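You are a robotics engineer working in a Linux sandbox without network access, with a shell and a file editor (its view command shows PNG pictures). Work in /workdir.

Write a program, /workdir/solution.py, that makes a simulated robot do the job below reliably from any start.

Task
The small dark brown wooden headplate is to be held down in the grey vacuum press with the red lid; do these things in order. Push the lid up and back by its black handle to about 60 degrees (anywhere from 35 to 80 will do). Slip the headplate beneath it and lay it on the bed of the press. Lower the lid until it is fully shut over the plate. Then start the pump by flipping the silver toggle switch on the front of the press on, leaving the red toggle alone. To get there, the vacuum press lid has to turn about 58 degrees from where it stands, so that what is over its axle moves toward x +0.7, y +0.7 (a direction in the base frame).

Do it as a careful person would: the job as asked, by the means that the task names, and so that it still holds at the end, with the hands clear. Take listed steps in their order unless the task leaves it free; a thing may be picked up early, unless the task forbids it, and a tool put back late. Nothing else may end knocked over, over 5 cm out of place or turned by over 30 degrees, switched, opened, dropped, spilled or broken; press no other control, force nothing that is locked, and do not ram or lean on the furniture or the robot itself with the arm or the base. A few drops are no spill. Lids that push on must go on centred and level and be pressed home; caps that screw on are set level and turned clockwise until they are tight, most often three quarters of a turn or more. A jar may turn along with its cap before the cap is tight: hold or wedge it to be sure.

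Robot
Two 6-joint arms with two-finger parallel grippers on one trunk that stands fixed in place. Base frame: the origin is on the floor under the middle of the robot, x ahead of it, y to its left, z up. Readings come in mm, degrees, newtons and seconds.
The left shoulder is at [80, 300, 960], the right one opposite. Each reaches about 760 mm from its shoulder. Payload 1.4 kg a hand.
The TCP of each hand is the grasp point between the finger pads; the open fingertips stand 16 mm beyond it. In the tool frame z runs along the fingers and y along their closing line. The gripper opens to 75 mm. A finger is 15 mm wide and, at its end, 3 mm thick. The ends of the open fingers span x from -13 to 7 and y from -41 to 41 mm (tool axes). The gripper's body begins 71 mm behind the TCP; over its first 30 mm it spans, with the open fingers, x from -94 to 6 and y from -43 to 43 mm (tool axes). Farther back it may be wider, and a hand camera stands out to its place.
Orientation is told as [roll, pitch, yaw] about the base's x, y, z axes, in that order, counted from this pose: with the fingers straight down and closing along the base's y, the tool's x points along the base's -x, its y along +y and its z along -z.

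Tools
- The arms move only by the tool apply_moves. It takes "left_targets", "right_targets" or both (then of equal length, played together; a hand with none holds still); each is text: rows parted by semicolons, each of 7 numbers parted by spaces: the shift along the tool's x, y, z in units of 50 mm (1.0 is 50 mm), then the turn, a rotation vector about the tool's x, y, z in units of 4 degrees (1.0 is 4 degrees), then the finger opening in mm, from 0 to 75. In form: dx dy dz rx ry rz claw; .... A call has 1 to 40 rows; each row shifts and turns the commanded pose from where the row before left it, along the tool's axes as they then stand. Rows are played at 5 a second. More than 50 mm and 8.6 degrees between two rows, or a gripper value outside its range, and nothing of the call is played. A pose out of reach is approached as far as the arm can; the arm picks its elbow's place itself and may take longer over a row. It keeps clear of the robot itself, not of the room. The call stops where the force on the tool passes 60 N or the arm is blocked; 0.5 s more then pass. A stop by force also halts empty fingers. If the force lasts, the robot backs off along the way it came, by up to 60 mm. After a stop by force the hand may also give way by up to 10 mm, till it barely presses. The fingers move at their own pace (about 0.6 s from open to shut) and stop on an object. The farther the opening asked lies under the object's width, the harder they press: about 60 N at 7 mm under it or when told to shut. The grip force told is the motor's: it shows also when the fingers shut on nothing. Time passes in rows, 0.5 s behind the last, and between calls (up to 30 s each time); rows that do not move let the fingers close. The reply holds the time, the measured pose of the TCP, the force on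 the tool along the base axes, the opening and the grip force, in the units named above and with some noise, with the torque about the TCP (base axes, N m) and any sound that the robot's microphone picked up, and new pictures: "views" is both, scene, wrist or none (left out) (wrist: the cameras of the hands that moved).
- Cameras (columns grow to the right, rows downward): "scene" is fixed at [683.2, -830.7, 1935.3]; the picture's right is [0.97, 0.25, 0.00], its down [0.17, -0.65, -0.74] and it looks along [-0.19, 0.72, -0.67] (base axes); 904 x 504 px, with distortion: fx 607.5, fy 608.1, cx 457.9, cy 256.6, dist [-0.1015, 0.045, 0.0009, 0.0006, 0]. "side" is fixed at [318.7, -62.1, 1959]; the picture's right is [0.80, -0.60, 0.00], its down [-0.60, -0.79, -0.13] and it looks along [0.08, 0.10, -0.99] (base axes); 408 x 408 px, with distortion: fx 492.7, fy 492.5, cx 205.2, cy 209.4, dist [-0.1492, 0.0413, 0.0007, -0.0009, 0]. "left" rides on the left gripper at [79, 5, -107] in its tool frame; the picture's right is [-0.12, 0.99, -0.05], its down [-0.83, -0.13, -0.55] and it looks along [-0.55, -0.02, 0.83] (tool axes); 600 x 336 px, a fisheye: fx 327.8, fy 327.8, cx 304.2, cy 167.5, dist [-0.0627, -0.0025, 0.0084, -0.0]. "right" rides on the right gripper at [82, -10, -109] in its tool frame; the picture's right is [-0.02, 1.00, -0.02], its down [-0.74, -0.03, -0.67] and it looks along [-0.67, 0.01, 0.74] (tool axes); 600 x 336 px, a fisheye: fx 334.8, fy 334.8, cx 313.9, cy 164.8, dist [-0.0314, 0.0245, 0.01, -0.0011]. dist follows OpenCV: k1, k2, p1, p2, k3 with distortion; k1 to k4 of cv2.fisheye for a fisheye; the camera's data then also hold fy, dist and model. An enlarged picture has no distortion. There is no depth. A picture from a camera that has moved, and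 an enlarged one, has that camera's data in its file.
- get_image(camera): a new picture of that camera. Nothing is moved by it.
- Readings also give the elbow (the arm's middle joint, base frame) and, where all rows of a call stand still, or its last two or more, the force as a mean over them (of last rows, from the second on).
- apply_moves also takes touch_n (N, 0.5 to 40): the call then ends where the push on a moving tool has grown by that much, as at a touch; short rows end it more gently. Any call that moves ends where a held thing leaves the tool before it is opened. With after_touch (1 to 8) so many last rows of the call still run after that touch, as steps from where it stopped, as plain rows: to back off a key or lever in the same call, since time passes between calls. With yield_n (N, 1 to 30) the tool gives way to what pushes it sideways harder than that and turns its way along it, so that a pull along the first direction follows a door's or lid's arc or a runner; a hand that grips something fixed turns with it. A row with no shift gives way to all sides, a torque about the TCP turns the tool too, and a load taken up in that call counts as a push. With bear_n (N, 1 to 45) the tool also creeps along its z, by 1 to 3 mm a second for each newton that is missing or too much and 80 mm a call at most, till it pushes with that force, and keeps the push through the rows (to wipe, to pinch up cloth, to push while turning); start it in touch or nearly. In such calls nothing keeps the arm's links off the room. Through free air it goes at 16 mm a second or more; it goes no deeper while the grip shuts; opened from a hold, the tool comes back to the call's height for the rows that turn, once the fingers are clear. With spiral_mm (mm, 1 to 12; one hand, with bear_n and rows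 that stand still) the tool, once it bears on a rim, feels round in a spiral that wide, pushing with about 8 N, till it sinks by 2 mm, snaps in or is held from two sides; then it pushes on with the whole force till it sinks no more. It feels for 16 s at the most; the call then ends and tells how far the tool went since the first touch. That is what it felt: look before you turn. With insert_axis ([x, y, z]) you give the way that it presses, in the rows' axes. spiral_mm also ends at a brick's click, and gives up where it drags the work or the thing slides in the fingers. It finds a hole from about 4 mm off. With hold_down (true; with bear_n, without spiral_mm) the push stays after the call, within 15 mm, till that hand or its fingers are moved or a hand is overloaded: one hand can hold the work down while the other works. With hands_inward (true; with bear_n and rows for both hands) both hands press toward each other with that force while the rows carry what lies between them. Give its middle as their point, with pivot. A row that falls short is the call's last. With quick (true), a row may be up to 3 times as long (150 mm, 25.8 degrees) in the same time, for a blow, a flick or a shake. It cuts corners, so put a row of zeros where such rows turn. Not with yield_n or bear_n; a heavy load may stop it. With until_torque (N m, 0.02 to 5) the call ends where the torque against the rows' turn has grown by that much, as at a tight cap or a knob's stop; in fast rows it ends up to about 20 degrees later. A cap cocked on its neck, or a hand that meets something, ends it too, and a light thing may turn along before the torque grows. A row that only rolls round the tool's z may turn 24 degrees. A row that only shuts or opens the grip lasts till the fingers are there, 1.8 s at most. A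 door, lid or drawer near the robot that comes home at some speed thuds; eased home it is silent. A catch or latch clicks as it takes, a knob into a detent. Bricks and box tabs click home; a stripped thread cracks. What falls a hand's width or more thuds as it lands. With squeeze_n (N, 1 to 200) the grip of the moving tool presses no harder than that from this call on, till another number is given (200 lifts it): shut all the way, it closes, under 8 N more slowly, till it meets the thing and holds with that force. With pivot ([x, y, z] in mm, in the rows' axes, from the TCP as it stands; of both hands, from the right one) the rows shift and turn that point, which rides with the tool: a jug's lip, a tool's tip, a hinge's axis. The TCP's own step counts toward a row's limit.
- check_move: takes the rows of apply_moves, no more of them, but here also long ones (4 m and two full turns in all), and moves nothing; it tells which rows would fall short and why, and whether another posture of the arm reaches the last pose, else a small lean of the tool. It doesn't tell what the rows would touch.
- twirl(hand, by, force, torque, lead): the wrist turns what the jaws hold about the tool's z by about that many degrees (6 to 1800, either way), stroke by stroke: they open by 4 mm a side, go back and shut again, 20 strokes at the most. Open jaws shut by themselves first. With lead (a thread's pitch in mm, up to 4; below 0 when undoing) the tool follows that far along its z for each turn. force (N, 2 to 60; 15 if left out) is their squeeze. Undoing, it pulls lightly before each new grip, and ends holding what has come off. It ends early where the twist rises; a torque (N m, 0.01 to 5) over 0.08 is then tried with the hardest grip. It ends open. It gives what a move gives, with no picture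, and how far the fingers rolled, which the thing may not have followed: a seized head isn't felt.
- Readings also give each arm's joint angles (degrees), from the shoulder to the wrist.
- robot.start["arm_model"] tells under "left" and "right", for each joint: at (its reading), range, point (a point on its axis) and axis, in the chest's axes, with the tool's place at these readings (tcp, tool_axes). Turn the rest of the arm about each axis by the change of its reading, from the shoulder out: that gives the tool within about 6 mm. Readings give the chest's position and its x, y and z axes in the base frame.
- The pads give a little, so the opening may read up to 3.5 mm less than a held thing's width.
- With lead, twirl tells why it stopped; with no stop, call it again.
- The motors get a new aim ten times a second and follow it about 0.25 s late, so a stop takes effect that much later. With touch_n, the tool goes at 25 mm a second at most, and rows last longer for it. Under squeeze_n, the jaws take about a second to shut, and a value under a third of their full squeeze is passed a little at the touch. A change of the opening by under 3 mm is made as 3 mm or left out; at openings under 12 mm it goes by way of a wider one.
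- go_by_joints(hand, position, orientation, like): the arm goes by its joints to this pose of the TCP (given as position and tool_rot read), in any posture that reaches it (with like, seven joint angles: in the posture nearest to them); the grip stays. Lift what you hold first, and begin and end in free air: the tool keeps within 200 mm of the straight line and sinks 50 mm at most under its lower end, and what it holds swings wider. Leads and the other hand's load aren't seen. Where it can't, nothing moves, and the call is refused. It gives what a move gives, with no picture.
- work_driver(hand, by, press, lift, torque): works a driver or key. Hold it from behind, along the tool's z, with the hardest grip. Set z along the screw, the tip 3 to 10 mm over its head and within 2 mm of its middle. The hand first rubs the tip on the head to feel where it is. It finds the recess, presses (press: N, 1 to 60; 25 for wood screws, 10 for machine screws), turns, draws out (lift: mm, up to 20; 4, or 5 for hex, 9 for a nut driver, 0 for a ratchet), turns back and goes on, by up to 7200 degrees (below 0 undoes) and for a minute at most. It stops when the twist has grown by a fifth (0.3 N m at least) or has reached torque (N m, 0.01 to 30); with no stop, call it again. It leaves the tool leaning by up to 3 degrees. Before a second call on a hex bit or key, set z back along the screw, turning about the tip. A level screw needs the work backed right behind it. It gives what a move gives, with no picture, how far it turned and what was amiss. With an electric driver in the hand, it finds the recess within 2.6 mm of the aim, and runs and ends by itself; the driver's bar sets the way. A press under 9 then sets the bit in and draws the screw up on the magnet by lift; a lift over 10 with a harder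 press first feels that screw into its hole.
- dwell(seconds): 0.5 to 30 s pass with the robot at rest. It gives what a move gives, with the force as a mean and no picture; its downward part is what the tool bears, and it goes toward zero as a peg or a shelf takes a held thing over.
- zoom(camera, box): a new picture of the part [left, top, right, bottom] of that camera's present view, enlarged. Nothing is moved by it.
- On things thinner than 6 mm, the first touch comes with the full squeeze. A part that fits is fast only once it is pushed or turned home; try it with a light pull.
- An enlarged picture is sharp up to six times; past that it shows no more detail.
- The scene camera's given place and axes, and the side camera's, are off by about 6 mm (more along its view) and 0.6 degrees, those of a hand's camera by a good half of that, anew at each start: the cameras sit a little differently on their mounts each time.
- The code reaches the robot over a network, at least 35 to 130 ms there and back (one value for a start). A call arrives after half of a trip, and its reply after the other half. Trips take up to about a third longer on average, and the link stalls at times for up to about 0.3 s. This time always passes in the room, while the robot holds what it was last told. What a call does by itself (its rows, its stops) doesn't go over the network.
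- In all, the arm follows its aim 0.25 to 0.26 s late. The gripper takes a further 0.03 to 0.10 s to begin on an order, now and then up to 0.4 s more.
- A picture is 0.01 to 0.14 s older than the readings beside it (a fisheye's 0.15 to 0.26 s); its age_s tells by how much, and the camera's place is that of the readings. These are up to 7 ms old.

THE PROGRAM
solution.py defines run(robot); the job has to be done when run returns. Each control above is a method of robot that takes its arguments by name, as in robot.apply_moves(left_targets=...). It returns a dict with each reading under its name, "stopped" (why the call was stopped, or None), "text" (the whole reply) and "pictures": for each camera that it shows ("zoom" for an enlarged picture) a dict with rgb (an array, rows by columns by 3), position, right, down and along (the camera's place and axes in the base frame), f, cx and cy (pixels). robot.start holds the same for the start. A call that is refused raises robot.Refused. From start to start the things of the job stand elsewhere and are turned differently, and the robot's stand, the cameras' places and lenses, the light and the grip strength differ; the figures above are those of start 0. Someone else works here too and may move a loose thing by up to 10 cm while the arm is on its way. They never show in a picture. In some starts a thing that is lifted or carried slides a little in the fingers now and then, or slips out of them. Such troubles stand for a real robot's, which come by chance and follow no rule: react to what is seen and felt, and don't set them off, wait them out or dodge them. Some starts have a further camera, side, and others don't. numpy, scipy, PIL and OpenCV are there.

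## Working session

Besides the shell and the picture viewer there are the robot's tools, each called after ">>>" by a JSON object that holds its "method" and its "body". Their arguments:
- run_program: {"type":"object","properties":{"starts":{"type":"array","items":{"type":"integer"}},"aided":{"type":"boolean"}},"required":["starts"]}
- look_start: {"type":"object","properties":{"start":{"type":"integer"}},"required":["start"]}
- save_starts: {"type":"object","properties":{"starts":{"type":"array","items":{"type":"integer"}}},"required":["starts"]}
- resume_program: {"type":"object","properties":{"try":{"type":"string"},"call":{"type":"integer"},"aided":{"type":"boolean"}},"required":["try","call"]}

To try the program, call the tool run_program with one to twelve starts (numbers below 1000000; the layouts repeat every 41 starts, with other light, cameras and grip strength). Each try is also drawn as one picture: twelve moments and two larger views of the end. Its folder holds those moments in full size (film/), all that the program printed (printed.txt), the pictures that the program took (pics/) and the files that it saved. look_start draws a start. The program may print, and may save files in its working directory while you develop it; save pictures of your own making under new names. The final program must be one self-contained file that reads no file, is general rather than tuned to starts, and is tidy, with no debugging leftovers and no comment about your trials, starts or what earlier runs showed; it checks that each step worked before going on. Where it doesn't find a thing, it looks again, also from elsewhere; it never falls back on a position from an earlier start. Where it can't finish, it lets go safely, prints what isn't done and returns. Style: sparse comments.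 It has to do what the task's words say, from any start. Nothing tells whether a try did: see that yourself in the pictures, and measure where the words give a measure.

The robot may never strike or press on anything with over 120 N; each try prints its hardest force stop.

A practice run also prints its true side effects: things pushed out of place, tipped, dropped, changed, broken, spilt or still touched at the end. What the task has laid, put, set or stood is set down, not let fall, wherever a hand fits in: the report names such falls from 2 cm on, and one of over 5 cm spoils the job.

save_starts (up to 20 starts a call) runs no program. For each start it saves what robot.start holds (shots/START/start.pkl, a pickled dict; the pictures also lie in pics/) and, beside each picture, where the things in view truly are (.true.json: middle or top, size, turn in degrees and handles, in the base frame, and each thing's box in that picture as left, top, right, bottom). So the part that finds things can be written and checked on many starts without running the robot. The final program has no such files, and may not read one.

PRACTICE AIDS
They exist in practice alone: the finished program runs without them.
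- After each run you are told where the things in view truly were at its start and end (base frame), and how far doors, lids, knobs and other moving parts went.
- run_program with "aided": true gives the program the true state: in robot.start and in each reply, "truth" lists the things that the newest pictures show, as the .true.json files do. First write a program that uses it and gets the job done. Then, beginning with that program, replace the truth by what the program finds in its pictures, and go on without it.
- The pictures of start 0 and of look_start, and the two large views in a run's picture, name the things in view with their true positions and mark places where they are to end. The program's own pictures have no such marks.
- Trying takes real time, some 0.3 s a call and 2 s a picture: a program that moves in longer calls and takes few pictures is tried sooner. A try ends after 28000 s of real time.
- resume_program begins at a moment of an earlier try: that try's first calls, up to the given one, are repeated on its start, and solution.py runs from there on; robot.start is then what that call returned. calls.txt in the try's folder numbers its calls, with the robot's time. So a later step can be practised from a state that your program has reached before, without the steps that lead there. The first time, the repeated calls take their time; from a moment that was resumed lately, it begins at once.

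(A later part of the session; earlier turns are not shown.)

```bash
cd /workdir && cat src/f_arm.py src/g_cell.py
```

```text
from e_see import *  # build

STIFFNESS = np.array([80, 80, 80, 10, 10, 10]) * 1000 * np.radians(1)**2
DROOP, FLEX = np.array([0, 0.45, 0.45, 0, 0, 0]), np.array([0, 0.0065, 0, 0, -0.002, 0])
FRICTION = np.array([0.2, 0.62, 0.38, 0.35, 0.35, 0.35])  # degrees that a joint's aim must lead before it moves
LEAST_BEND = 8.0
ROW_UNITS = np.array([50, 50, 50, 4, 4, 4])
DOWN = np.diag([-1.0, 1.0, -1.0])


class Setback(Exception):
    """A step went wrong in a way that a new attempt may mend."""


def distance(a, b):
    """Difference of two poses in mm, a degree counting as one."""
    return np.linalg.norm(to_step(inv(a) @ b))


class Arm:
    """Moves one arm. Joint angles are the true ones, and poses are in the press frame."""

    def __init__(self, robot, hand, survey):
        self.robot, self.hand, self.survey = robot, hand, survey
        self.reading = robot.start
        self.chain = Chain(robot.start["arm_model"][hand], np.array(robot.start["chest position"]))
        self.aim = self.as_read()
        self.home = self.chain.solve(self.aim)
        self.mount = inv(self.aim) @ View(robot.start["pictures"][hand]).pose
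        self.trim, self.strain = np.zeros((2, 6))
        self.gap, self.load, self.way_out = WIDE, None, None
        self.sightings, self.sighted_at = 0, self.home

    def read(self, name):
        return self.reading[f"{self.hand}_{name}"]

    def as_read(self):
        rot = Rotation.from_euler("xyz", self.read("tool_rot"), degrees=True).as_matrix()
        return frame(rot @ DOWN, self.read("position"))

    def offsets(self, read, state=None):
        """How far the joints are from their readings. Each has an error of its own; a shift of the whole arm
        cancels these at the first pose, but fades where it would take much turning, as with a straight elbow."""
        own = self.survey.error((self.hand, "joints"), state) + DROOP
        home, true = self.chain.tool([self.home, self.home + own])[:, :3, 3]
        stand = np.r_[home - true - 2 * EX, 0, -own[1] - 0.8 * own[2], -own[0]]
        stand += self.survey.error((self.hand, "stand"), state)
        tool = self.chain.tool(np.maximum(read, [-360, -360, 2 - self.chain.crook, -360, -360, -360]))
        nudged = frame(at=home) @ from_step(stand / 1e4) @ frame(at=-home) @ tool
        moved = 1e4 * (self.chain.solve(nudged) - self.chain.solve(tool))
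        return own + FLEX * (read - self.home) + moved / np.maximum(np.abs(moved).max(-1, keepdims=True) / 7.7, 1)

    def joints(self, as_read=None, state=None):
        read = self.chain.solve(self.as_read() if as_read is None else as_read)
        return read + self.offsets(read, state)

    def to_reading(self, q, rounds=6):
        read = q - self.offsets(q)
        for _ in range(rounds):
            read += 0.7 * (q - self.offsets(read) - read)
        return read

    def spare(self, q):
        return np.minimum(self.chain.spare(q), self.chain.spare(self.to_reading(q, 1)))

    def lens(self, state=None):
        return self.mount @ from_step(self.survey.error((self.hand, "lens"), state))

    def here(self):
        return inv(self.survey.press()) @ self.chain.tool(self.joints())

    def solve(self, poses):
        return self.chain.solve(self.survey.press() @ poses)

    def balls(self):
        centres, radii = arm_balls(self.chain, self.joints(), hand_balls(self.lens(), WIDE, self.load))
        return carry(inv(self.survey.press()), centres), radii

    def lag(self):
        """How far each joint trails its aim."""
        return self.chain.solve(self.aim) - self.chain.solve(self.as_read())

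    def strains(self, start, aims, gain=1.0):
        """How much of each joint's friction is taken up, as its aim goes from a pose through these."""
        steps = gain * np.diff([self.chain.solve(start), *aims], axis=0)
        sums = itertools.accumulate([self.strain, *steps], lambda a, b: np.clip(a + b, -FRICTION, FRICTION))
        return np.array(list(sums)[1:])

    def play(self, aims):
        """Aims at one set of joint readings after the other."""
        aims = np.clip(self.chain.bent(aims, 2), self.chain.low + 0.5, self.chain.high - 0.5)
        self.strain, marks = self.strains(self.aim, aims)[-1], [self.aim]
        for pose in self.chain.tool(aims):
            step = to_step(inv(marks[-1]) @ pose)
            parts = int(max(np.linalg.norm(step[:3]) / 40, np.linalg.norm(step[3:]) / 8)) + 1
            marks += [between(marks[-1], pose, (k + 1) / parts) for k in range(parts)]
        rows = [np.r_[to_step(inv(a) @ b) / ROW_UNITS, self.gap] for a, b in zip(marks, marks[1:])]
        for first in range(0, len(rows), 40):
            cut = self.send(rows[first:first + 40])
            self.aim = self.as_read() if cut else marks[:first + 41][-1]
            if not cut:
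                continue
            short, emptied = "out of reach" in cut, "left the tool" in cut
            if emptied and self.load is not None:
                raise Setback("the headplate slipped")
            if not (short or emptied):
                raise Setback(f"the {self.hand} arm was {cut}")
            row = min(first + int(re.search(r"\d+|$", cut).group() or 1), len(rows))
            if row + short <= len(rows):
                self.play(self.chain.solve(np.array(marks[row + short:])))
            return

    def send(self, rows, **options):
        """Plays rows, and tells what cut the call short, if anything."""
        text = ";".join(" ".join(f"{x:.5f}" for x in row) for row in rows)
        self.reading = self.robot.apply_moves(**{f"{self.hand}_targets": text}, **options)
        return self.reading["stopped"] or re.search("out of reach.*|$", self.reading["text"]).group()

    def grip(self, gap, **options):
        self.gap = gap
        if self.send([(0, 0, 0, 0, 0, 0, gap)] * 2, **options):
            self.aim = self.as_read()
        return self.read("finger_gap")

    def pause(self, seconds=0.5):
        self.reading = self.robot.dwell(seconds=seconds)

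    def holds_plate(self):
        if self.load is not None:
            self.pause()
            if self.read("finger_gap") < 2 * PLATE_HALF[1] - 8:
                self.load = None
        return self.load is not None

    def follow(self, path):
        """Plays a path that begins where the arm stands, aiming ahead of the friction. Other lead fades on the way."""
        gone = np.cumsum(np.linalg.norm(np.diff(path, axis=0, prepend=path[:1]) * LEVERS, axis=1))
        reads = self.chain.bent(self.to_reading(path), LEAST_BEND)
        trims = np.clip(1.3 - gone / 300, 0, 1)[:, None] * (self.lag() - self.strain)
        trims += self.strains(self.as_read(), reads, 3)
        self.trim = trims[-1]
        self.play(reads + trims)

    def line(self, pose, step=12.0):
        here = self.here()
        parts = int(distance(here, pose) / step) + 1
        self.follow(self.solve(np.array([between(here, pose, (k + 1) / parts) for k in range(parts)])))

    def settle(self, pose, tolerance=1.8):
        """Goes straight to a pose in free air, and takes out what friction leaves of the way."""
        self.line(pose)
        added = np.zeros(6)
        for attempt in range(8):
            miss = to_step(inv(self.here()) @ pose)
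            added += miss
            if np.linalg.norm(miss) < tolerance + 0.25 * attempt or np.linalg.norm(added) > 30:
                break
            q, goal = self.joints(), self.solve(pose)
            near = goal + (q - goal)[2] * FOLD
            self.follow(np.array([near if distance(*self.chain.tool([near, goal])) < 0.7 * tolerance else goal]))
        if distance(self.here(), pose) > tolerance + 4:
            self.line(self.here() @ from_step(miss - added))
            raise Setback(f"the {self.hand} hand is held up")

    def lead(self, q, force):
        """How far the soft joints must be aimed ahead to push with a force, and the give in mm."""
        points = self.chain.tool(q[..., None, :] + 0.01 * np.eye(7, 6))[..., :3, 3]
        slope = (points[..., :6, :] - points[..., 6:, :]) @ self.survey.press()[:3, :3] / 0.01
        ahead = slope @ force / STIFFNESS
        return ahead, (ahead[..., None] * slope).sum(-2)

    def push(self, q, force, pace=12.0):
        start, aim = self.chain.solve(self.aim), self.to_reading(q) + self.trim + self.lead(q, force)[0]
        self.play(np.linspace(start, aim, int(Space.length([start, aim]) / pace) + 2)[1:])

    def drive(self, poses, contact, stride, most, bearing=np.zeros(3), easing=0.0, finish=0.0):
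        """Moves a load along poses, with the push that makes the point of contact keep up; easing is the push
        (N/mm) that the load is expected to lose. The tool also bears across its way, and with finish it creeps
        up to the end and presses home. Tells the share of the way that was done."""
        points = carry(poses, contact)
        ways, bearing = unit(np.gradient(points, axis=0)), np.broadcast_to(bearing, points.shape)
        marks = np.r_[0, np.cumsum(np.linalg.norm(np.diff(points, axis=0), axis=1))]
        force, step, seat, before = 0.0, 3.0, 0.0, None
        for _ in range(120):
            point = carry(self.here(), contact)
            n = np.linalg.norm(points - point, axis=1).argmin()
            done, sunk = marks[n] + (point - points[n]) @ ways[n], (point - points[n]) @ unit(bearing[n])
            left, lurch = marks[-1] - done, 1.0
            if left < 12 and self.chain.spare(self.chain.solve(self.as_read())) < 1.2:
                break
            if sunk > min(seat + 9, 13) or np.linalg.norm(np.cross(point - points[n], ways[n])) > 20:
                raise Setback(f"the {self.hand} hand slipped off")
            if left < (4 if finish else 1.5) or force > (finish if finish and left < 9 else most):
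                break
            if before is not None and done < before + min(0.4 * step, 1.2):
                force, step = force + 0.6 + 0.1 * abs(force), step / 2
            elif before is not None:
                give = max(self.lead(self.joints(), ways[n])[1] @ ways[n], 1.0)
                force += np.clip(0.9 * (before + step - done) / give, -3, 3)
                step, lurch = min(2 * (done - before), stride), max((done - before) / step, 1)
            step, before = max(min(step, (0.3 if finish else 0.7) * left) / lurch, 2), done
            goal, force, seat = np.abs(marks - done - step).argmin(), force - easing * step, (seat + sunk) / 2
            pose = frame(at=seat * unit(bearing[goal])) @ poses[goal]
            if finish:
                self.trim = self.trim * (1 - step / 150)
            self.push(self.solve(pose), force * ways[goal] + bearing[goal], 1 + 0.4 * step)
        if finish and left < 9:
            self.push(self.solve(poses[-1]), finish * ways[-1] + bearing[-1], 1.5)
        return done / marks[-1]

    def relax(self, lift=0.0):
        """Takes the aim back to where the arm is, so that nothing springs when the grip opens. A lift (N) takes up
        the joints' friction, which would let the hand dip as it draws back."""
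        self.push(self.joints(), lift * EZ)

    def withdraw(self):
        """Leaves a place of contact by way_out, a shift in the tool frame."""
        pose = self.here() @ frame(at=self.way_out)
        try:
            self.line(pose)
        except Setback:
            self.way_out = (inv(self.here()) @ pose)[:3, 3]
            raise
        self.way_out = None

    def let_go(self, lift=0.0):
        """Eases off, frees whatever is between the fingers, and withdraws."""
        self.relax(lift)
        if self.load is None and self.read("finger_gap") > self.gap + 2:
            self.grip(min(self.read("finger_gap") * 1.2 + 6, WIDE))
        self.withdraw()
from f_arm import *  # build

REST = np.array([0.0, -30.0, 105.0, 75.0, 0.0, 0.0])


class Cell:
    """What is known of the press, the plate and the arms, and the means to look and to get about."""

    def __init__(self, robot):
        self.robot, self.survey = robot, Survey()
        self.arms = [Arm(robot, hand, self.survey) for hand in HANDS]
        pictures = robot.start["pictures"]
        self.cameras = {name: View(pictures[name]) for name in ("side", "scene") if name in pictures}
        self.lid, self.lid_doubt = 0.0, 3.0
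        self.plate, self.missed_at = None, np.zeros(3)
        self.viewpoints = []

    def mask_arms(self, view, arms):
        for arm in arms:
            centres, radii = arm.balls()
            for centre, radius in zip(carry(inv(view.pose) @ self.survey.press(), centres), radii):
                view.hide(centre[None], radius[None] + 8)
        return view

    def enlarge(self, camera, whole, seen, radius):
        """An enlarged picture of a ball around a point, given in the frame of the camera's whole view."""
        half = np.minimum(whole.focal[0] * radius / np.linalg.norm(seen), whole.size / 2)
        centre = np.clip(whole.pixels(seen), half, whole.size - half)
        box = [int(x) for x in np.r_[centre - half, centre + half]]
        return View(self.robot.zoom(camera=camera, box=box)["pictures"]["zoom"])

    def fixed_view(self, camera, point=(0, 0, 0), radius=300):
        """An enlarged picture, and the press's pose in it as a function of the survey's state."""
        whole, survey = self.cameras[camera], self.survey
        view = self.enlarge(camera, whole, carry(inv(whole.pose) @ survey.press(), point), radius)
        self.mask_arms(view, self.arms)
        return view, lambda state: inv(view.pose @ from_step(survey.error(camera, state))) @ survey.press(state)

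    def hand_view(self, arm):
        arm.pause()
        view = View(self.robot.get_image(camera=arm.hand)["pictures"][arm.hand])
        self.survey.loosen(arm.hand, 0.1 + min(Space.length([arm.joints(), arm.sighted_at]) / 300, 1))
        as_read, arm.sighted_at = arm.as_read(), arm.joints()
        self.mask_hand(arm, view)

        def press_pose(state):
            return inv(arm.chain.tool(arm.joints(as_read, state)) @ arm.lens(state)) @ self.survey.press(state)

        return view, press_pose

    def mask_hand(self, arm, view):
        """Checks how the camera sits by the outline of the open fingers, and masks the gripper."""
        body = np.array([(x, y, -72) for x in (-90, 0) for y in range(-60, 61, 30)])
        view.hide(carry(inv(arm.lens()), body), np.full(len(body), 11.0))
        fingers = finger_solids(arm.read("finger_gap"))
        if arm.gap == WIDE and arm.sightings < 4:
            modes = self.survey.modes(lambda state: inv(arm.lens(state)))
            fit = Fit(view, fingers, [], lambda p: {"hand": inv(arm.lens(self.survey.state + modes @ p))}, 6)
            if fit.share > 0.55:
                self.survey.learn(modes, fit)
        for finger in fingers:
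            corners = finger.corners
            dense = np.linspace(corners, np.roll(corners, -1, 0), 6, axis=1).reshape(-1, 3)
            outline = view.pixels(carry(inv(arm.lens()), dense[6:-6])).round().astype(np.int32)
            cv2.fillPoly(view.hidden, [outline], 255)
            cv2.polylines(view.hidden, [outline], True, 255, 13)

    def look(self, source, *where):
        """Takes a picture with an arm or a fixed camera, and lays the press over it."""
        view, pose = self.hand_view(source) if source in self.arms else self.fixed_view(source, *where)
        modes, fits = self.survey.modes(pose), []
        for wide, lid, doubt in ((1, self.lid, self.lid_doubt), (1, 0, 1), (1, 45, 10), (3, self.lid, 3)):

            def place(p):
                press = pose(self.survey.state + wide * modes @ p[:6])
                return {"press": press, "lid": press @ lid_frame(lid + doubt * p[6])}

            fit = Fit(view, PRESS_SOLIDS + LID_SOLIDS, BACKDROP, place, 7)
            fits.append((fit.score - 6 * bool(fits), fit, wide, lid, doubt))
            if fit.share > 0.75:
                break
        _, fit, wide, lid, doubt = max(fits, key=lambda found: found[0])
        if fit.share > 0.55 and fit.found.sum() > 30:
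            self.survey.cov += (wide**2 - 1) * modes @ modes.T
            self.survey.learn(wide * modes, fit)
            count, share = fit.support(LID_SOLIDS)
            if count > 20 and share > 0.5:
                self.lid, self.lid_doubt = lid + doubt * fit.p[6], max(doubt * np.sqrt(fit.spread[6, 6]), 0.4)
            if source in self.arms:
                source.sightings += 1
        return view, pose

    def trace_plate(self, sight, pose, doubt):
        """Fits the plate, expected at a pose, in a picture that was looked at."""
        view, press_pose = sight
        modes = self.survey.modes(press_pose)

        def place(p):
            press = press_pose(self.survey.state + modes @ p[:6])
            return {**self.parts(press), "plate": press @ pose @ from_step(p[6:] * doubt)}

        fit = Fit(view, BEDDED_PLATE_SOLIDS if on_bed(pose) else PLATE_SOLIDS, FIXTURES, place, 12)
        return fit, modes, pose @ from_step(fit.p[6:] * doubt)

    def parts(self, press):
        return {"press": press, "lid": press @ lid_frame(self.lid)}

    def spot_plate(self, sight):
        """Seeks the plate on the bench and on the bed in one picture. Tells whether it was seen."""
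        view, press_pose = sight
        poses = self.parts(press_pose(self.survey.state))
        spots = plate_spots(view, poses, False) + plate_spots(view, poses, True)
        doubt, best = np.array([10, 10, 0, 0, 0, 9]), (0.55, None)
        for spot in spots + ([] if self.plate is None else [self.plate]):
            fit, modes, pose = self.trace_plate(sight, spot, doubt)
            sharp = (np.sqrt(np.diag(fit.spread)[6:]) * doubt).max() < 5 and fit.found.sum() >= 15
            if sharp and plate_stands_out(view, fit.place(fit.p), on_bed(pose)):
                merit = (fit.share - 0.5) * np.sqrt(fit.found.sum())
                best = max(best, (merit, (fit, modes, pose)), key=lambda found: found[0])
        if best[1]:
            fit, modes, self.plate = best[1]
            self.survey.learn(modes, fit)
        return bool(best[1])

    def space(self, arm, gap=WIDE, load=None, slack=0.0, lid=None, spare=()):
        """The room as an arm has to mind it, but for the spared boxes."""
        site = self.survey.press()
        fixed = [box for box in ROOM_BOXES + RIM_BOXES + [PUMP_BOX, LITTER_BOX] if box not in spare]
        moving = [box for box in (LID_BOX, DIAPHRAGM_BOX, HANDLE_BOX) if box not in spare]
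        boxes = [(site, fixed), (site @ lid_frame(self.lid if lid is None else lid), moving)]
        return Space(arm, hand_balls(arm.lens(), gap, load, slack), boxes)

    def way(self, arm, goal, allowed=None):
        """A clear path for an arm to joint angles, or None."""
        space = self.space(arm, max(arm.gap, arm.read("finger_gap")), arm.load)
        centres, radii = self.other(arm).balls()
        space.other = carry(self.survey.press(), centres), radii
        if self.plate is not None and arm.load is None:
            space.boxes.append((self.survey.press() @ self.plate, [(-PLATE_HALF, PLATE_HALF)]))
        for margin in (28, 18, 11) if arm.sightings > 1 else (45, 32, 22):
            path = space.route(arm.joints(), goal, margin, allowed)
            if path is not None:
                return path[1:]
        return None

    def other(self, arm):
        return self.arms[1 - self.arms.index(arm)]

    def travel(self, arm, goal):
        path = self.way(arm, goal)
        if path is None:
            raise Setback(f"no clear way for the {arm.hand} arm")
        arm.follow(path)

    def rest(self, arm):
        if np.abs(arm.joints() - REST).max() > 8:
            self.travel(arm, REST)

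    def go(self, arm, pose, gap):
        """Takes a hand to a pose and an opening, the other arm resting."""
        self.rest(self.other(arm))
        if gap < arm.gap:
            arm.grip(gap)
        self.travel(arm, arm.solve(pose))
        if gap > arm.gap:
            arm.grip(gap)

    def look_at(self, arm, point, ranges=(220, 290, 360), heights=(25, 40, 55), bearings=range(-110, 111, 20)):
        """Looks at a point with a hand's camera, from a place that was not used before."""
        far, height, around, roll = grid(ranges, heights, bearings, range(0, 360, 30))
        rot = turn(2, around) @ turn(1, 90 + height)
        eyes = point - far[:, None] * rot[..., 2]
        cameras = frame(rot @ turn(2, roll) @ turn(0, -9), eyes)
        poses = cameras @ inv(arm.lens())
        origin = frame(at=-np.asarray(point, float))
        free = cast(FIXTURES, {"press": origin, "lid": origin @ lid_frame(self.lid)}, -rot[..., 2])[0] > far
        cost = np.where(free, np.linalg.norm(arm.solve(poses) - arm.joints(), axis=1) / 80, np.inf)
        for eye in self.viewpoints[-3:]:
            cost += np.maximum(180 - np.linalg.norm(eyes - eye, axis=1), 0) / 50
        _, n = choose(arm, cost, [(self.space(arm), poses, 30 if arm.sightings > 1 else 50)])
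        if n is None:
            raise Setback(f"the {arm.hand} hand has no place to look from")
        self.viewpoints.append(eyes[n])
        self.go(arm, poses[n], WIDE)
        return self.look(arm)

    def calibrate(self, arm):
        for _ in range(5):
            if arm.sightings > 1:
                return
            self.look_at(arm, (-140, 60, 30))
        raise Setback(f"the {arm.hand} camera doesn't find the press")


def grid(*axes):
    return [a.ravel() for a in np.meshgrid(*[np.array(axis, float) for axis in axes], indexing="ij")]


def rate(arm, cost, stages, only_best=False, least=1.5):
    """Costs of candidates. Each stage is a space, a pose for every candidate and the clearance that
    it needs. Being near a limit or an obstacle adds to the cost; what can't be done costs infinity."""
    joints, spare = np.zeros((len(stages), len(cost), 6)), np.full(len(cost), 12.0)
    alive = np.flatnonzero(np.isfinite(cost))
    for q, (space, poses, _) in zip(joints, stages):
        q[alive] = arm.solve(poses[alive])
        alive = alive[arm.chain.spare(q[alive]) > least]
        spare[alive] = np.minimum(spare[alive], arm.spare(q[alive]))
        alive = alive[(spare[alive] > least) & space.regular(q[alive])]
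    cost, total = cost + (12 - spare) / 5, np.full(len(cost), np.inf)
    alive = alive[np.argsort(cost[alive])]
    for first in range(0, len(alive), 150):
        batch = alive[first:first + 150]
        if only_best and cost[batch[0]] >= total.min():
            break
        room = np.full(len(batch), 14.0)
        for q, (space, _, need) in zip(joints, stages):
            keep = room >= 0
            room[keep] = np.minimum(room[keep], space.clearance(q[batch[keep]]) - need)
        total[batch] = np.where(room >= 0, cost[batch] + (14 - room) / 4, np.inf)
    return total


def choose(arm, cost, stages, least=1.5):
    """Cost and index of the best candidate; the index is None if there is none."""
    total = rate(arm, cost, stages, True, least)
    return (total.min(), total.argmin()) if np.isfinite(total).any() else (np.inf, None)
```

```bash
cd /workdir && cat src/h_plan.py
```

```text
from g_cell import *  # build

TIP_GAP = 5.5
TIP = np.array([0.75, 0.0, 20.0])
AJAR = 15
Stroke = collections.namedtuple("Stroke", "cost arm bite first last")


def handle_poses(setting, bite):
    """Tool poses with the handle's bar at the fingertips: bite mm deep between them or, with no bite, in the
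    notch of the nearly shut tips. A setting is the lid's angle, the place along the bar, and pitch, yaw and roll."""
    angle, along, pitch, yaw, roll = np.moveaxis(setting, -1, 0)
    rot = turn(2, yaw) @ turn(1, 90) @ turn(2, roll)
    corner = 6.25 * np.abs(rot[..., 1, 2]) + 4 * (1 - rot[..., 0, 2])
    seat = frame(rot, np.stack([bite - corner, along, 0 * along], -1) - rot @ TIP)
    return frame(turn(1, pitch), carry(lid_frame(angle), BAR)) @ seat


def stand_off(poses, angle, back):
    """Poses a share of the way out from the bar. From an open lid that way also rises, clear of the lid's edge."""
    return shift(0, 0, 45 * max(back - 0.4, 0) * (angle > AJAR)) @ poses @ shift(0, 0, -30 * back)


def handle_gap(bite):
    return TIP_GAP + 1.5 * bite


def rate_handle(cell, arm, settings, bite, opening, free, care):
    """Costs and stages of settings at one angle of the lid; free adds the way to and from the bar."""
    angle, along, pitch, yaw, roll = settings.T
    gap = handle_gap(bite) if free else 9
    poses = [stand_off(handle_poses(settings, bite), angle[0], back) for back in ((0, 0.4, 1) if free else (0,))]
    posts = carry(lid_frame(angle[0]), [(BAR[0], y, z) for y in (-POST, POST) for z in (44, 52, 60)])
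    room = finger_distance(carry(inv(np.array(poses)), posts), gap).min((0, -1)) - 3.6
    slant = np.abs((angle - 45 if opening else 1.8 * angle - 30) - pitch)
    cost = (slant / 28)**2 + (yaw / 40)**2 + (along / 24)**2 + np.maximum(5 - room, 0) / 2
    good = (room > care) & (slant < 66 + 3 * bite - 8 * care) & (yaw * np.sign(roll) < 40)
    space = cell.space(arm, gap, slack=5 * care, lid=angle[0], spare=[HANDLE_BOX])
    return np.where(good, cost, np.inf), [(space, pose, 7 * care) for pose in poses]


def plan_stroke(cell, arm, end, bite, care):
    """The best way for an arm to swing the lid to an angle, or None. Care, up to 1, scales the margins."""
    start, opening = cell.lid, end > cell.lid
    tops = np.column_stack(grid([max(start, end)], range(-24, 25, 8), range(-12, 81, 3), range(-70, 71, 5), (-90, 90)))
    tops = tops[arm.chain.spare(arm.solve(handle_poses(tops, bite))) > 0]
    if not len(tops):
        return None
    top_costs, top_stages = rate_handle(cell, arm, tops, bite, opening, True, care)
    changes = np.column_stack(grid([-abs(end - start)], [0], range(-70, 21, 5), range(-50, 51, 10), [0]))
    strokes = []
    for _ in range(3):
        top_cost, n = choose(arm, top_costs, top_stages, 1.5 * care)
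        if n is None:
            break
        rated = [rate_handle(cell, arm, tops[n] + k * changes, bite, opening, k == 1, care) for k in (1, 0.7, 0.4, 0.2)]
        costs = np.mean([costs for costs, _ in rated], 0) + np.abs(changes[:, 3]) / 50
        cost, m = choose(arm, costs, [stage for _, stages in rated for stage in stages], 1.5 * care)
        if m is not None:
            ends = [tops[n], tops[n] + changes[m]]
            strokes.append(Stroke(top_cost + cost, arm, bite, *(ends[::-1] if opening else ends)))
        top_costs[np.linalg.norm((tops - tops[n])[:, 2:], axis=1) < 25] = np.inf
    return min(strokes, key=lambda stroke: stroke.cost, default=None)


def plan_flipping(cell, arm):
    """Cost, tool pose and point of contact for lifting the pump's lever on the side of the shut fingers."""
    side, yaw, pitch, roll = grid((-1, 1), range(-100, 61, 8), range(-16, 41, 4), range(-30, 31, 6))
    rot = turn(2, yaw) @ turn(1, 90 + pitch) @ turn(2, 90 * side + roll)
    face, contact = (np.array(v) * np.c_[side**2, side, side**2] for v in ((-0.12, 1, 0.17), (-5, 9, 4)))
    poses = frame(rot, carry(lever_frame(-THROW), LEVER_TIP)) @ frame(at=-contact)
    tilt = np.degrees(np.arccos(unit((rot @ face[..., None])[..., 0]) @ turn(1, -10)[:, 2]))
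    give = arm.lead(arm.solve(poses), EZ)[1][:, 2]
    space = cell.space(arm, 0, slack=5, spare=[PUMP_BOX, LITTER_BOX])
    stages = [(space, shift(x, 0, z) @ poses, 10) for x, z in ((0, 0), (0, -8), (-35, -8), (0, 30))]
    cost, n = choose(arm, np.where(tilt < 50, (tilt / 15)**2 + give / 2, np.inf), stages)
    return (cost, None, None) if n is None else (cost, poses[n], contact[n])


def plate_grips():
    """Tool poses in the plate's frame that take it by its long sides, and their costs."""
    end, along, lean = grid((0, 180), (-58, *range(-48, 49, 16)), range(-40, 81, 8))
    rot = turn(1, 180 - lean)
    tips = rot @ FINGER_OUTLINE[5:7].T
    at = np.c_[along - 8 * rot[:, 0, 2], 0 * along, 3.5 - PLATE_HALF[2] - tips[:, 2].min(1)]
    return frame(turn(2, end)) @ frame(rot, at), (along / 32)**2 + 3 * (along < -50) + (lean / 60)**2


def pokes():
    """Orientations of the tool for a stroke on the bench, and the outline of the shut fingers in each."""
    yaw, pitch, roll = grid(range(-105, 106, 7), (25, 30, 35, 40, 45, 50, 56, 65, 80), range(-135, 136, 15))
    rot = turn(2, yaw) @ turn(1, 90 + pitch) @ turn(2, roll)
    outline = np.linspace(FINGER_OUTLINE[2:7], FINGER_OUTLINE[3:8], 10).reshape(-1, 3)
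    return rot, carry(frame(rot), np.vstack([outline, outline * [1, -1, 1]]))


GRIPS, GRIP_COSTS = plate_grips()
POKES, POKE_OUTLINES = pokes()
HOVER, LOW_HOVER = shift(0, 0, 44), shift(0, 0, 16)
Move = collections.namedtuple("Move", "cost arm grip goal shove")


def lowering(cell, arm, poses, load=None, hover=HOVER):
    """Stages for setting the fingers, and a load, down on a floor from above."""
    spare = [LITTER_BOX]
    return [(cell.space(arm, WIDE, None, 1000, spare=spare), poses, 7),
            (cell.space(arm, WIDE, load, spare=spare + [BENCH_BOX] + [BODY_BOX] * (load is not None)), poses, 5),
            (cell.space(arm, WIDE, load, spare=spare), frame(at=hover[:3, 3] / 2) @ poses, 6),
            (cell.space(arm, WIDE, load, spare=spare), hover @ poses, 8)]


def plan_laying(cell, arm, grip):
    """Cost, tool pose and hover for laying the plate, held so, as near the middle of the bed as the arm gets.
    Where the lid leaves little room, the plate goes in lower and is let go with one end still raised."""
    for extra, hover, tips, lifts in ((0, HOVER, (0, -6, 6), [0]), (4, LOW_HOVER, (0, -6, 6, -12, 12), (0, 7, 14))):
        x, y, yaw, tip, lift = grid(range(-60, 13, 12), range(-90, 91, 18), range(0, 360, 10), tips, lifts)
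        plates = frame(turn(2, yaw) @ turn(1, tip), np.c_[x, y, lift])
        reach = np.abs(plates[:, :3, :3]) @ PLATE_HALF
        plates[:, 2, 3] += reach[:, 2]
        poses = plates @ grip
        keep = (np.abs(np.c_[x, y]) + reach[:, :2] <= BED_HALF).all(1) & (poses[:, 0, 2] > -0.1)
        keep &= plates[:, 2, 3] < PLATE_HALF[2] + 15
        poses, cost = poses[keep], (np.hypot(x, y) / 16 + np.abs(tip) / 2 + lift)[keep]
        cost, n = choose(arm, cost, lowering(cell, arm, poses, inv(grip), hover))
        if n is not None:
            return cost + extra, poses[n], hover
    return np.inf, None, HOVER


def taking_costs(cell, arm, plates, grip_costs):
    """Table of what each grip costs with the plate at each pose."""
    costs = np.full((len(plates), len(GRIPS)), np.inf)
    tried = np.isfinite(grip_costs)
    poses = (plates[:, None] @ GRIPS[tried]).reshape(-1, 4, 4)
    rated = rate(arm, np.tile(grip_costs[tried], len(plates)), lowering(cell, arm, poses))
    costs[:, tried] = rated.reshape(len(plates), tried.sum())
    return costs


def on_bench(plates, overhang=15):
    """Whether plates lie on the free part of the bench, beside the press."""
    x, y, edge = plates[:, 0, 3], np.abs(plates[:, 1, 3]), BENCH_BOX[1][1]
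    deep, broad, _ = (np.abs(plates[:, :3, :3]) @ PLATE_HALF).T
    return (np.abs(x) + deep < 195) & (y + broad < edge + overhang) & (y < edge - 28) & (y - broad > 204)


def bench_spots(plate):
    """Poses on the plate's side of the press at which it could be set down."""
    x, y, yaw = grid(range(-150, 101, 25), range(236, 321, 14), range(-105, 106, 15))
    spots = frame(turn(2, yaw + heading(plate)), np.c_[x, y * np.sign(plate[1, 3]), 0 * x + plate[2, 3]])
    return spots[on_bench(spots)]


def shoves(plate):
    """Straight strokes of a fingertip against the plate's edges or, with no normal, on its top, where they end short
    of the edge even if the plate stays behind. Tells where the plate ends, the point of contact, normal and way."""
    edge, along, slant, length = grid(range(0, 360, 90), range(-51, 52, 17), range(-36, 37, 12), (25, 45, 80, 120, 160))
    normal, way = turn(2, edge) @ EX, length[:, None] * (turn(2, edge + slant) @ EX)
    depth, breadth, _ = (np.abs(turn(2, edge)) @ PLATE_HALF).T
    contact = along[:, None] * (turn(2, edge) @ EY) - depth[:, None] * normal
    pushes = np.stack([contact, normal, way], 1)[np.abs(along) < breadth - 12]
    x, y, course = grid(range(-45, 46, 15), (-12, 0, 12), range(10, 360, 20))
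    contact, way = np.c_[x, y, 0 * x], turn(2, course) @ EX
    way *= np.min(((PLATE_HALF - 11) * np.sign(way) - contact)[:, :2] / way[:, :2], 1, keepdims=True)
    contact, normal, way = np.vstack([pushes, np.stack([contact, 0 * way, way], 1)]).swapaxes(0, 1)
    ends = plate @ frame(at=way)
    keep = on_bench(ends, 35)
    return ends[keep], carry(plate, contact[keep]), normal[keep] @ plate[:3, :3].T, way[keep] @ plate[:3, :3].T


def plan_shoving(cell, arm, contact, normal, way):
    """Cost, first tool pose in the plate's frame, and way of a stroke with the shut fingers. They must be steep to
    grip the top. Where there is little room, a short stroke may do with the tips hooked just over the edge."""
    rows = np.arange(len(POKES))
    lowest = POKE_OUTLINES[rows, POKE_OUTLINES[..., 2].argmin(1)]
    pitch, touch = np.degrees(np.arcsin(-POKES[:, 2, 2])), lowest
    for extra, need, hook, run_up in ((0, 9, 9, 7), (4, 1, 4, 2)):
        cost = np.clip((56 - pitch) / 1.5, 0, 12) + 4
        if not normal.any():
            hook = run_up = 0
        elif extra and np.linalg.norm(way) > 46:
            break
        else:
            ahead = np.where(POKE_OUTLINES[..., 2] < lowest[:, 2:] + hook, POKE_OUTLINES @ normal, -np.inf)
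            touch = POKE_OUTLINES[rows, ahead.argmax(1)]
            cost = ((touch - lowest) @ normal / hook)**2 / 3 + np.abs(pitch - 55) / 30
        lead_in, height = run_up * unit(way), BENCH_Z + 2 * PLATE_HALF[2] - hook
        poses = frame(POKES, np.c_[(contact - touch - lead_in)[:, :2], height - lowest[:, 2]])
        space = cell.space(arm, 0, slack=need, spare=[LITTER_BOX])
        places = [28 * EZ, 0 * EZ, way / 2, way + 2 * lead_in, way + 44 * EZ]
        least, n = choose(arm, cost, [(space, frame(at=at) @ poses, need) for at in places], 0.8)
        if n is not None:
            return least + extra, inv(cell.plate) @ poses[n], way + lead_in
    return np.inf, None, way


def plan_plate(cell):
    """The next move: onto the bed (no goal), or first to a place on the bench from where that can be done."""
    laying, taking, moves = {}, {}, []
    for arm in cell.arms:
        laying[arm] = np.tile([plan_laying(cell, arm, grip)[0] for grip in GRIPS[:len(GRIPS) // 2]], 2)
    least = min((GRIP_COSTS + costs).min() for costs in laying.values())
    if np.isinf(least):
        return None
    for arm in cell.arms:
        laying[arm] -= least
        taking[arm] = taking_costs(cell, arm, cell.plate[None], GRIP_COSTS)[0]
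        total = taking[arm] + laying[arm]
        moves.append(Move(total.min(), arm, GRIPS[total.argmin()], None, None))

    def onward(spots):
        costs = [taking_costs(cell, arm, spots, GRIP_COSTS + laying[arm]).min(1) for arm in cell.arms]
        return np.min(costs, 0) + np.linalg.norm(spots[:, :3, 3] - cell.plate[:3, 3], axis=1) / 150

    if min(move.cost for move in moves) > 7:
        spots = bench_spots(cell.plate)
        later = onward(spots)
        spots, later = spots[np.argsort(later)[:60]], np.sort(later)[:60]
        for arm in cell.arms:
            total = taking_costs(cell, arm, spots, taking[arm]) + later[:, None]
            spot, grip = np.unravel_index(total.argmin(), total.shape)
            moves.append(Move(total.min() + 6, arm, GRIPS[grip], spots[spot], None))
    if min(move.cost for move in moves) > 14:
        ends, contacts, normals, ways = shoves(cell.plate)
        gain = cell.plate[0, 3] - ends[:, 0, 3]
        taken = np.min([taking_costs(cell, arm, ends, GRIP_COSTS).min(1) for arm in cell.arms], 0)
        later = np.min([onward(ends), taken + 9, np.where(gain > 3, 14 + 18 * np.exp(-gain / 40), np.inf)], 0)
        askew = np.abs(np.cross([3 * normals, (contacts - cell.plate[:3, 3]) / 15], unit(ways))[..., 2])
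        later += askew.sum(0) + np.maximum(np.abs(ends[:, 1, 3]) - 290, 0) / 4
        for n, arm in itertools.product(np.argsort(later), cell.arms):
            if later[n] + 12 < min(move.cost for move in moves):
                cost, pose, way = plan_shoving(cell, arm, contacts[n], normals[n], ways[n])
                moves.append(Move(cost + later[n] + 11, arm, pose, ends[n], way))
    best = min(moves, key=lambda move: move.cost)
    return best if np.isfinite(best.cost) else None
```

```bash
cd /workdir && cat src/i_job.py; cat mk
```

```text
from h_plan import *  # build

OPEN_ENOUGH, OPEN_LEAST, FALLEN, SHUT = 45, 35.5, 32.5, 1.2
CARRY_BOX = np.array([(-125, -295, BENCH_Z), (200, 295, 100)])
OPEN_ENDS = (60, 58, 56, 54, 52, 50, 48, 46, 44, 42, 40, 39, 38, 37, 36)


class Unfinished(Exception):
    """The job can't be taken any further."""


class Job(Cell):
    def attempts(self, count, step, failure):
        """Repeats a step, which tells whether its end is reached, and backs off after each setback."""
        for _ in range(count):
            try:
                if step():
                    return
            except (Setback, self.robot.Refused) as setback:
                print(f"Trying again: {setback}.")
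                self.back_off()
        raise Unfinished(failure)

    def back_off(self):
        for arm in self.arms:
            try:
                if arm.way_out is not None:
                    arm.let_go()
            except (Setback, self.robot.Refused):
                continue

    def find_press(self):
        views = list(self.cameras.values())
        for attempt in range(3):
            self.survey.guess = np.eye(4)
            height = self.arms[0].chain.base[2]
            score, pose = max((search_press(self.mask_arms(view, self.arms), height) for view in views),
                              key=lambda found: found[0])
            if score > 30:
                self.survey.guess = pose
                return
            for arm in self.arms:
                arm.line(shift(-40, 0, 80) @ arm.here())
            views = [View(self.robot.get_image(camera=name)["pictures"][name]) for name in self.cameras]
        raise Unfinished("the press was not found")

    def survey_lid(self):
        for camera in self.cameras:
            self.look(camera, (0, 0, self.lid), 280)

    def raise_hands(self):
        for arm in self.arms:
            here, space = arm.here(), self.space(arm)
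            ways = np.array([(x, y, 70) for x in (0, -30, -70, 30) for y in (0, -40, 40)], float)
            path = arm.solve(frame(at=np.multiply.outer(np.linspace(0.15, 1, 7), ways)) @ here)
            room = np.minimum(space.clearance(path), 35).sum(0) - np.linalg.norm(ways, axis=1) / 4
            arm.follow(path[:, room.argmax()])
        return True

    def best_stroke(self, ends):
        for care, end, bite in itertools.product((1, 0.4), ends, (6, 3, 0)):
            if (bite or end <= 50) and not (care == 1 and 0 < end < 40):
                strokes = list(filter(None, (plan_stroke(self, arm, end, bite, care) for arm in self.arms)))
                if strokes:
                    return min(strokes, key=lambda stroke: stroke.cost - min(stroke.arm.sightings, 2))
        return None

    def take_handle(self, stroke):
        """Closes the fingertips on the bar, and tells the stroke's first setting for the lid as now seen."""
        arm, setting = stroke.arm, stroke.first.copy()

        def seat(back):
            if abs(self.lid - stroke.first[0]) > 8:
                raise Setback("the lid has moved")
            setting[0] = max(self.lid, 0)
            return stand_off(handle_poses(setting, stroke.bite), self.lid, back)

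        self.go(arm, seat(1), handle_gap(stroke.bite))
        for _ in range(4):
            for back in (1, 0.6):
                arm.settle(seat(back), 3)
                self.look(arm)
                arm.way_out = (inv(seat(0)) @ seat(1))[:3, 3]
            arm.settle(seat(0.25 + stroke.bite / 40), 1.5)
            arm.line(seat(-0.03), 3)
            if abs((inv(seat(0)) @ arm.here())[1, 3]) < 2.2 + stroke.bite / 3:
                arm.trim = arm.lag()
                arm.grip(TIP_GAP)
                return setting
            arm.let_go(2 * (self.lid > AJAR))
        raise Setback("the fingertips missed the handle")

    def swing_lid(self, ends):
        """Swings the lid by its handle to the first of the angles that is in reach. Tells whether one was."""
        stroke = self.best_stroke(ends)
        while stroke and stroke.arm.sightings < 2:
            self.calibrate(stroke.arm)
            stroke = self.best_stroke(ends)
        if stroke is None:
            return False
        arm, settings = stroke.arm, np.linspace(self.take_handle(stroke), stroke.last, 250)
        start, end = settings[[0, -1], 0]
        poses = handle_poses(settings, stroke.bite)
        inward = unit((HINGE - carry(poses, TIP)) * [1, 0, 1])
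        arm.push(arm.joints(), 2 * unit(turn(1, settings[0, 2])[:, 0] + inward[0]))
        self.lid_doubt = 8.0
        bearing, finish = (4.5, 0) if end > start else (5.5, 2)
        share = arm.drive(poses, TIP, 13, 30, bearing * inward, easing=0.016, finish=finish)
        self.lid, self.lid_doubt = start + share * (end - start), 2.0
        arm.way_out = (inv(arm.here()) @ stand_off(arm.here(), self.lid, 1))[:3, 3]
        arm.let_go(2 * (self.lid > AJAR))
        self.look(arm)
        return True

    def open_lid(self):
        self.survey_lid()
        if self.lid > OPEN_ENOUGH:
            return True
        ends = [end for end in OPEN_ENDS if end > self.lid + 3 * (self.lid > OPEN_LEAST)]
        return not self.swing_lid(ends) and self.lid > OPEN_LEAST

    def shut_lid(self):
        self.survey_lid()
        if self.lid < SHUT:
            return True
        self.swing_lid([0])
        return False

    def find_plate(self):
        """Looks for the plate with the fixed cameras, then with the hands from several places."""
        for arm in self.arms:
            self.rest(arm)
        for camera in self.cameras:
            if self.spot_plate(self.look(camera, (0, 120, -50), 290)):
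                return
        for point in ((-70, 275, -100), (-20, 0, 15), (90, 275, -100), (-70, 275, -100), (0, -275, -100), (-20, 0, 15)):
            for arm in sorted(self.arms, key=lambda arm: np.linalg.norm(carry(self.survey.press(), point) - arm.chain.base)):
                try:
                    self.calibrate(arm)
                    if self.spot_plate(self.look_at(arm, point, heights=(35, 50, 65))):
                        return
                    break
                except Setback:
                    continue
        raise Unfinished("the headplate was not found")

    def load_plate(self):
        self.survey_lid()
        for arm in self.arms:
            if arm.holds_plate():
                return self.lay(arm, None)
        if self.lid < FALLEN:
            self.attempts(4, self.open_lid, "the lid doesn't stay open")
        self.find_plate()
        if on_bed(self.plate) or self.lid < FALLEN:
            return on_bed(self.plate)
        move = plan_plate(self)
        if move is None:
            raise (Unfinished if self.again(self.plate) else Setback)("the headplate is out of reach")
        arm = move.arm
        if arm.sightings < 2:
            self.calibrate(arm)
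            return False
        planned, hover, gap = (self.plate, HOVER, WIDE) if move.shove is None else (self.plate, shift(0, 0, 32), 0)
        self.go(arm, hover @ planned @ move.grip, gap)
        for height in (hover, shift(0, 0, 22)):
            arm.settle(height @ self.plate @ move.grip, 2.5)
            self.check_plate(self.look(arm), planned)
        pose = self.plate @ move.grip
        arm.way_out = HOVER[:3, 3] @ pose[:3, :3]
        if move.shove is not None:
            return self.shove(arm, pose, move)
        arm.settle(shift(0, 0, 14) @ pose, 1.5)
        arm.settle(pose)
        if abs(arm.grip(0, squeeze_n=40) - 2 * PLATE_HALF[1]) > 7:
            raise Setback("the fingers missed the headplate")
        arm.load = inv(arm.here()) @ self.plate
        arm.load[1, 3] = 0
        arm.withdraw()
        arm.settle(HOVER @ pose, 4)
        return self.lay(arm, move.goal)

    def again(self, plate):
        """Notes a trouble with the plate, and tells whether the last one was at the same place."""
        before, self.missed_at = self.missed_at, plate[:3, 3]
        return np.linalg.norm(self.missed_at - before) < 5

    def check_plate(self, sight, planned):
        """Refines the plate's pose. If it isn't made out, it must have been found there a second time."""
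        fit, modes, pose = self.trace_plate(sight, self.plate, np.array([5, 5, 0, 0, 0, 3]))
        if fit.share > 0.5 and fit.found.sum() >= 12 and distance(pose, planned) < 18:
            self.survey.learn(modes, fit)
            self.plate = pose
        elif not self.again(planned):
            raise Setback("the headplate is not seen where it was")

    def shove(self, arm, pose, move):
        arm.settle(shift(0, 0, 14) @ pose)
        arm.line(pose, 4)
        arm.way_out -= 10 * unit(move.shove) @ pose[:3, :3]
        on_top = carry(move.grip, FINGER_OUTLINE[2:8])[:, 2].min() > PLATE_HALF[2] - 0.5
        bearing = -(6 if on_top else 1) * EZ
        arm.push(arm.solve(pose), bearing)
        arm.drive(frame(at=np.linspace(0, move.shove, 60)) @ pose, 15 * EZ, 20, 14, bearing)
        arm.let_go()
        self.plate = move.goal
        return False

    def check_load(self, arm):
        """Sees whether the plate is still held, and how it sits in the fingers."""
        view, press_pose = self.hand_view(arm)
        if not arm.holds_plate():
            raise Setback("the headplate slipped out of the fingers")
        poses, doubt = self.parts(press_pose(self.survey.state)), np.array([5, 0.7, 3, 1.5, 5, 1])
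        fit = Fit(view, PLATE_SOLIDS, FIXTURES,
                  lambda p: {**poses, "plate": inv(arm.lens()) @ arm.load @ from_step(p * doubt)}, 6)
        if fit.share > 0.5 and fit.found.sum() > 12:
            arm.load = arm.load @ from_step(fit.p * doubt)

    def carry_to(self, arm, pose):
        """Carries the plate level and, if there is such a way, low over the bench."""
        ends = (np.array([arm.here(), pose]) @ arm.load)[:, :3, 3]

        def allowed(tools):
            plates = inv(self.survey.press()) @ tools @ arm.load
            return (plates[:, 2, 2] > level) & (box_distance(plates[:, :3, 3], (low, high)) < 0)

        for level, leeway in ((0.9, 0), (0.9, 35), (0.7, 75), (0.0, 400)):
            low = np.minimum(ends.min(0) - 8, CARRY_BOX[0] - leeway)
            high = np.maximum(ends.max(0) + 8, CARRY_BOX[1] + leeway)
            path = self.way(arm, arm.solve(pose), allowed)
            if path is not None:
                return arm.follow(path)
        raise Setback("no clear way with the headplate")

    def lay(self, arm, goal):
        """Sets the plate down at a goal on the bench or, with none, on the bed."""
        self.check_load(arm)
        for _ in range(3):
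            load = arm.load
            pose, hover = plan_laying(self, arm, inv(load))[1:] if goal is None else (goal @ inv(load), HOVER)
            if pose is None:
                goal, pose = self.plate, self.plate @ inv(load)
            self.carry_to(arm, hover @ pose)
            self.check_load(arm)
            if distance(load, arm.load) < 5:
                break
        arm.settle(hover @ pose, 3)
        arm.way_out = hover[:3, 3] @ pose[:3, :3]
        arm.settle(shift(0, 0, 10) @ pose, 3)
        arm.line(shift(0, 0, -3) @ pose, 4)
        arm.push(arm.solve(shift(0, 0, -3) @ pose), -2 * EZ)
        arm.relax()
        self.plate, arm.load = flat(pose @ load), None
        arm.grip(WIDE)
        arm.withdraw()
        return False

    def gauge_shows_vacuum(self, arm):
        for _ in range(3):
            whole, pose = self.look_at(arm, GAUGE - 3 * EX, (180, 230, 280), (5, 20, 35), range(-45, 46, 15))
            press = pose(self.survey.state)
            view = self.enlarge(arm.hand, whole, carry(press, GAUGE), 55)
            vacuum = read_gauge(view, inv(view.pose) @ whole.pose @ press)
            if vacuum is not None:
                return vacuum > 15
        raise Unfinished("the gauge can't be read, so the pump may not be on")

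    def start_pump(self):
        plans = [(*plan_flipping(self, arm), arm) for arm in self.arms]
        _, pose, contact, arm = min(plans, key=lambda plan: plan[0] - min(plan[3].sightings, 2) / 2)
        if pose is None:
            raise Unfinished("the pump's switch is out of reach")
        self.calibrate(arm)
        self.go(arm, shift(-35, 0, -8) @ pose, 0)
        arm.way_out = -40 * pose[0, :3]
        for x in (-35, -15):
            arm.settle(shift(x, 0, -8) @ pose, 2.5)
            self.look(arm)
        arm.settle(shift(0, 0, -6) @ pose)
        arm.line(pose)
        arm.trim = arm.lag()
        arm.drive(frame(at=np.linspace(0, [-3, 0, 21], 20)) @ pose, contact, 14, 45)
        arm.let_go()
        return self.gauge_shows_vacuum(arm)

    def leave(self):
        self.back_off()
        for arm in self.arms:
            if arm.holds_plate():
                self.lay(arm, self.plate)
            self.rest(arm)
        return True


def run(robot):
    job = Job(robot)
    try:
        job.find_press()
        job.survey_lid()
        job.attempts(2, job.raise_hands, "the hands are stuck")
        job.attempts(8, job.open_lid, "the lid is not open")
        job.attempts(18, job.load_plate, "the headplate is not on the bed")
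        job.attempts(8, job.shut_lid, "the lid is not shut")
        job.attempts(4, job.start_pump, "the pump is not on")
        print("Done: the headplate is in the shut press and the pump is on.")
    except Unfinished as reason:
        print(f"Not done: {reason}.")
    try:
        job.attempts(3, job.leave, "the hands are not back at rest")
    except Unfinished as reason:
        print(f"Not done: {reason}.")
python build.py a_geom b_kin c_model d_fit e_see f_arm g_cell h_plan i_job $1
```

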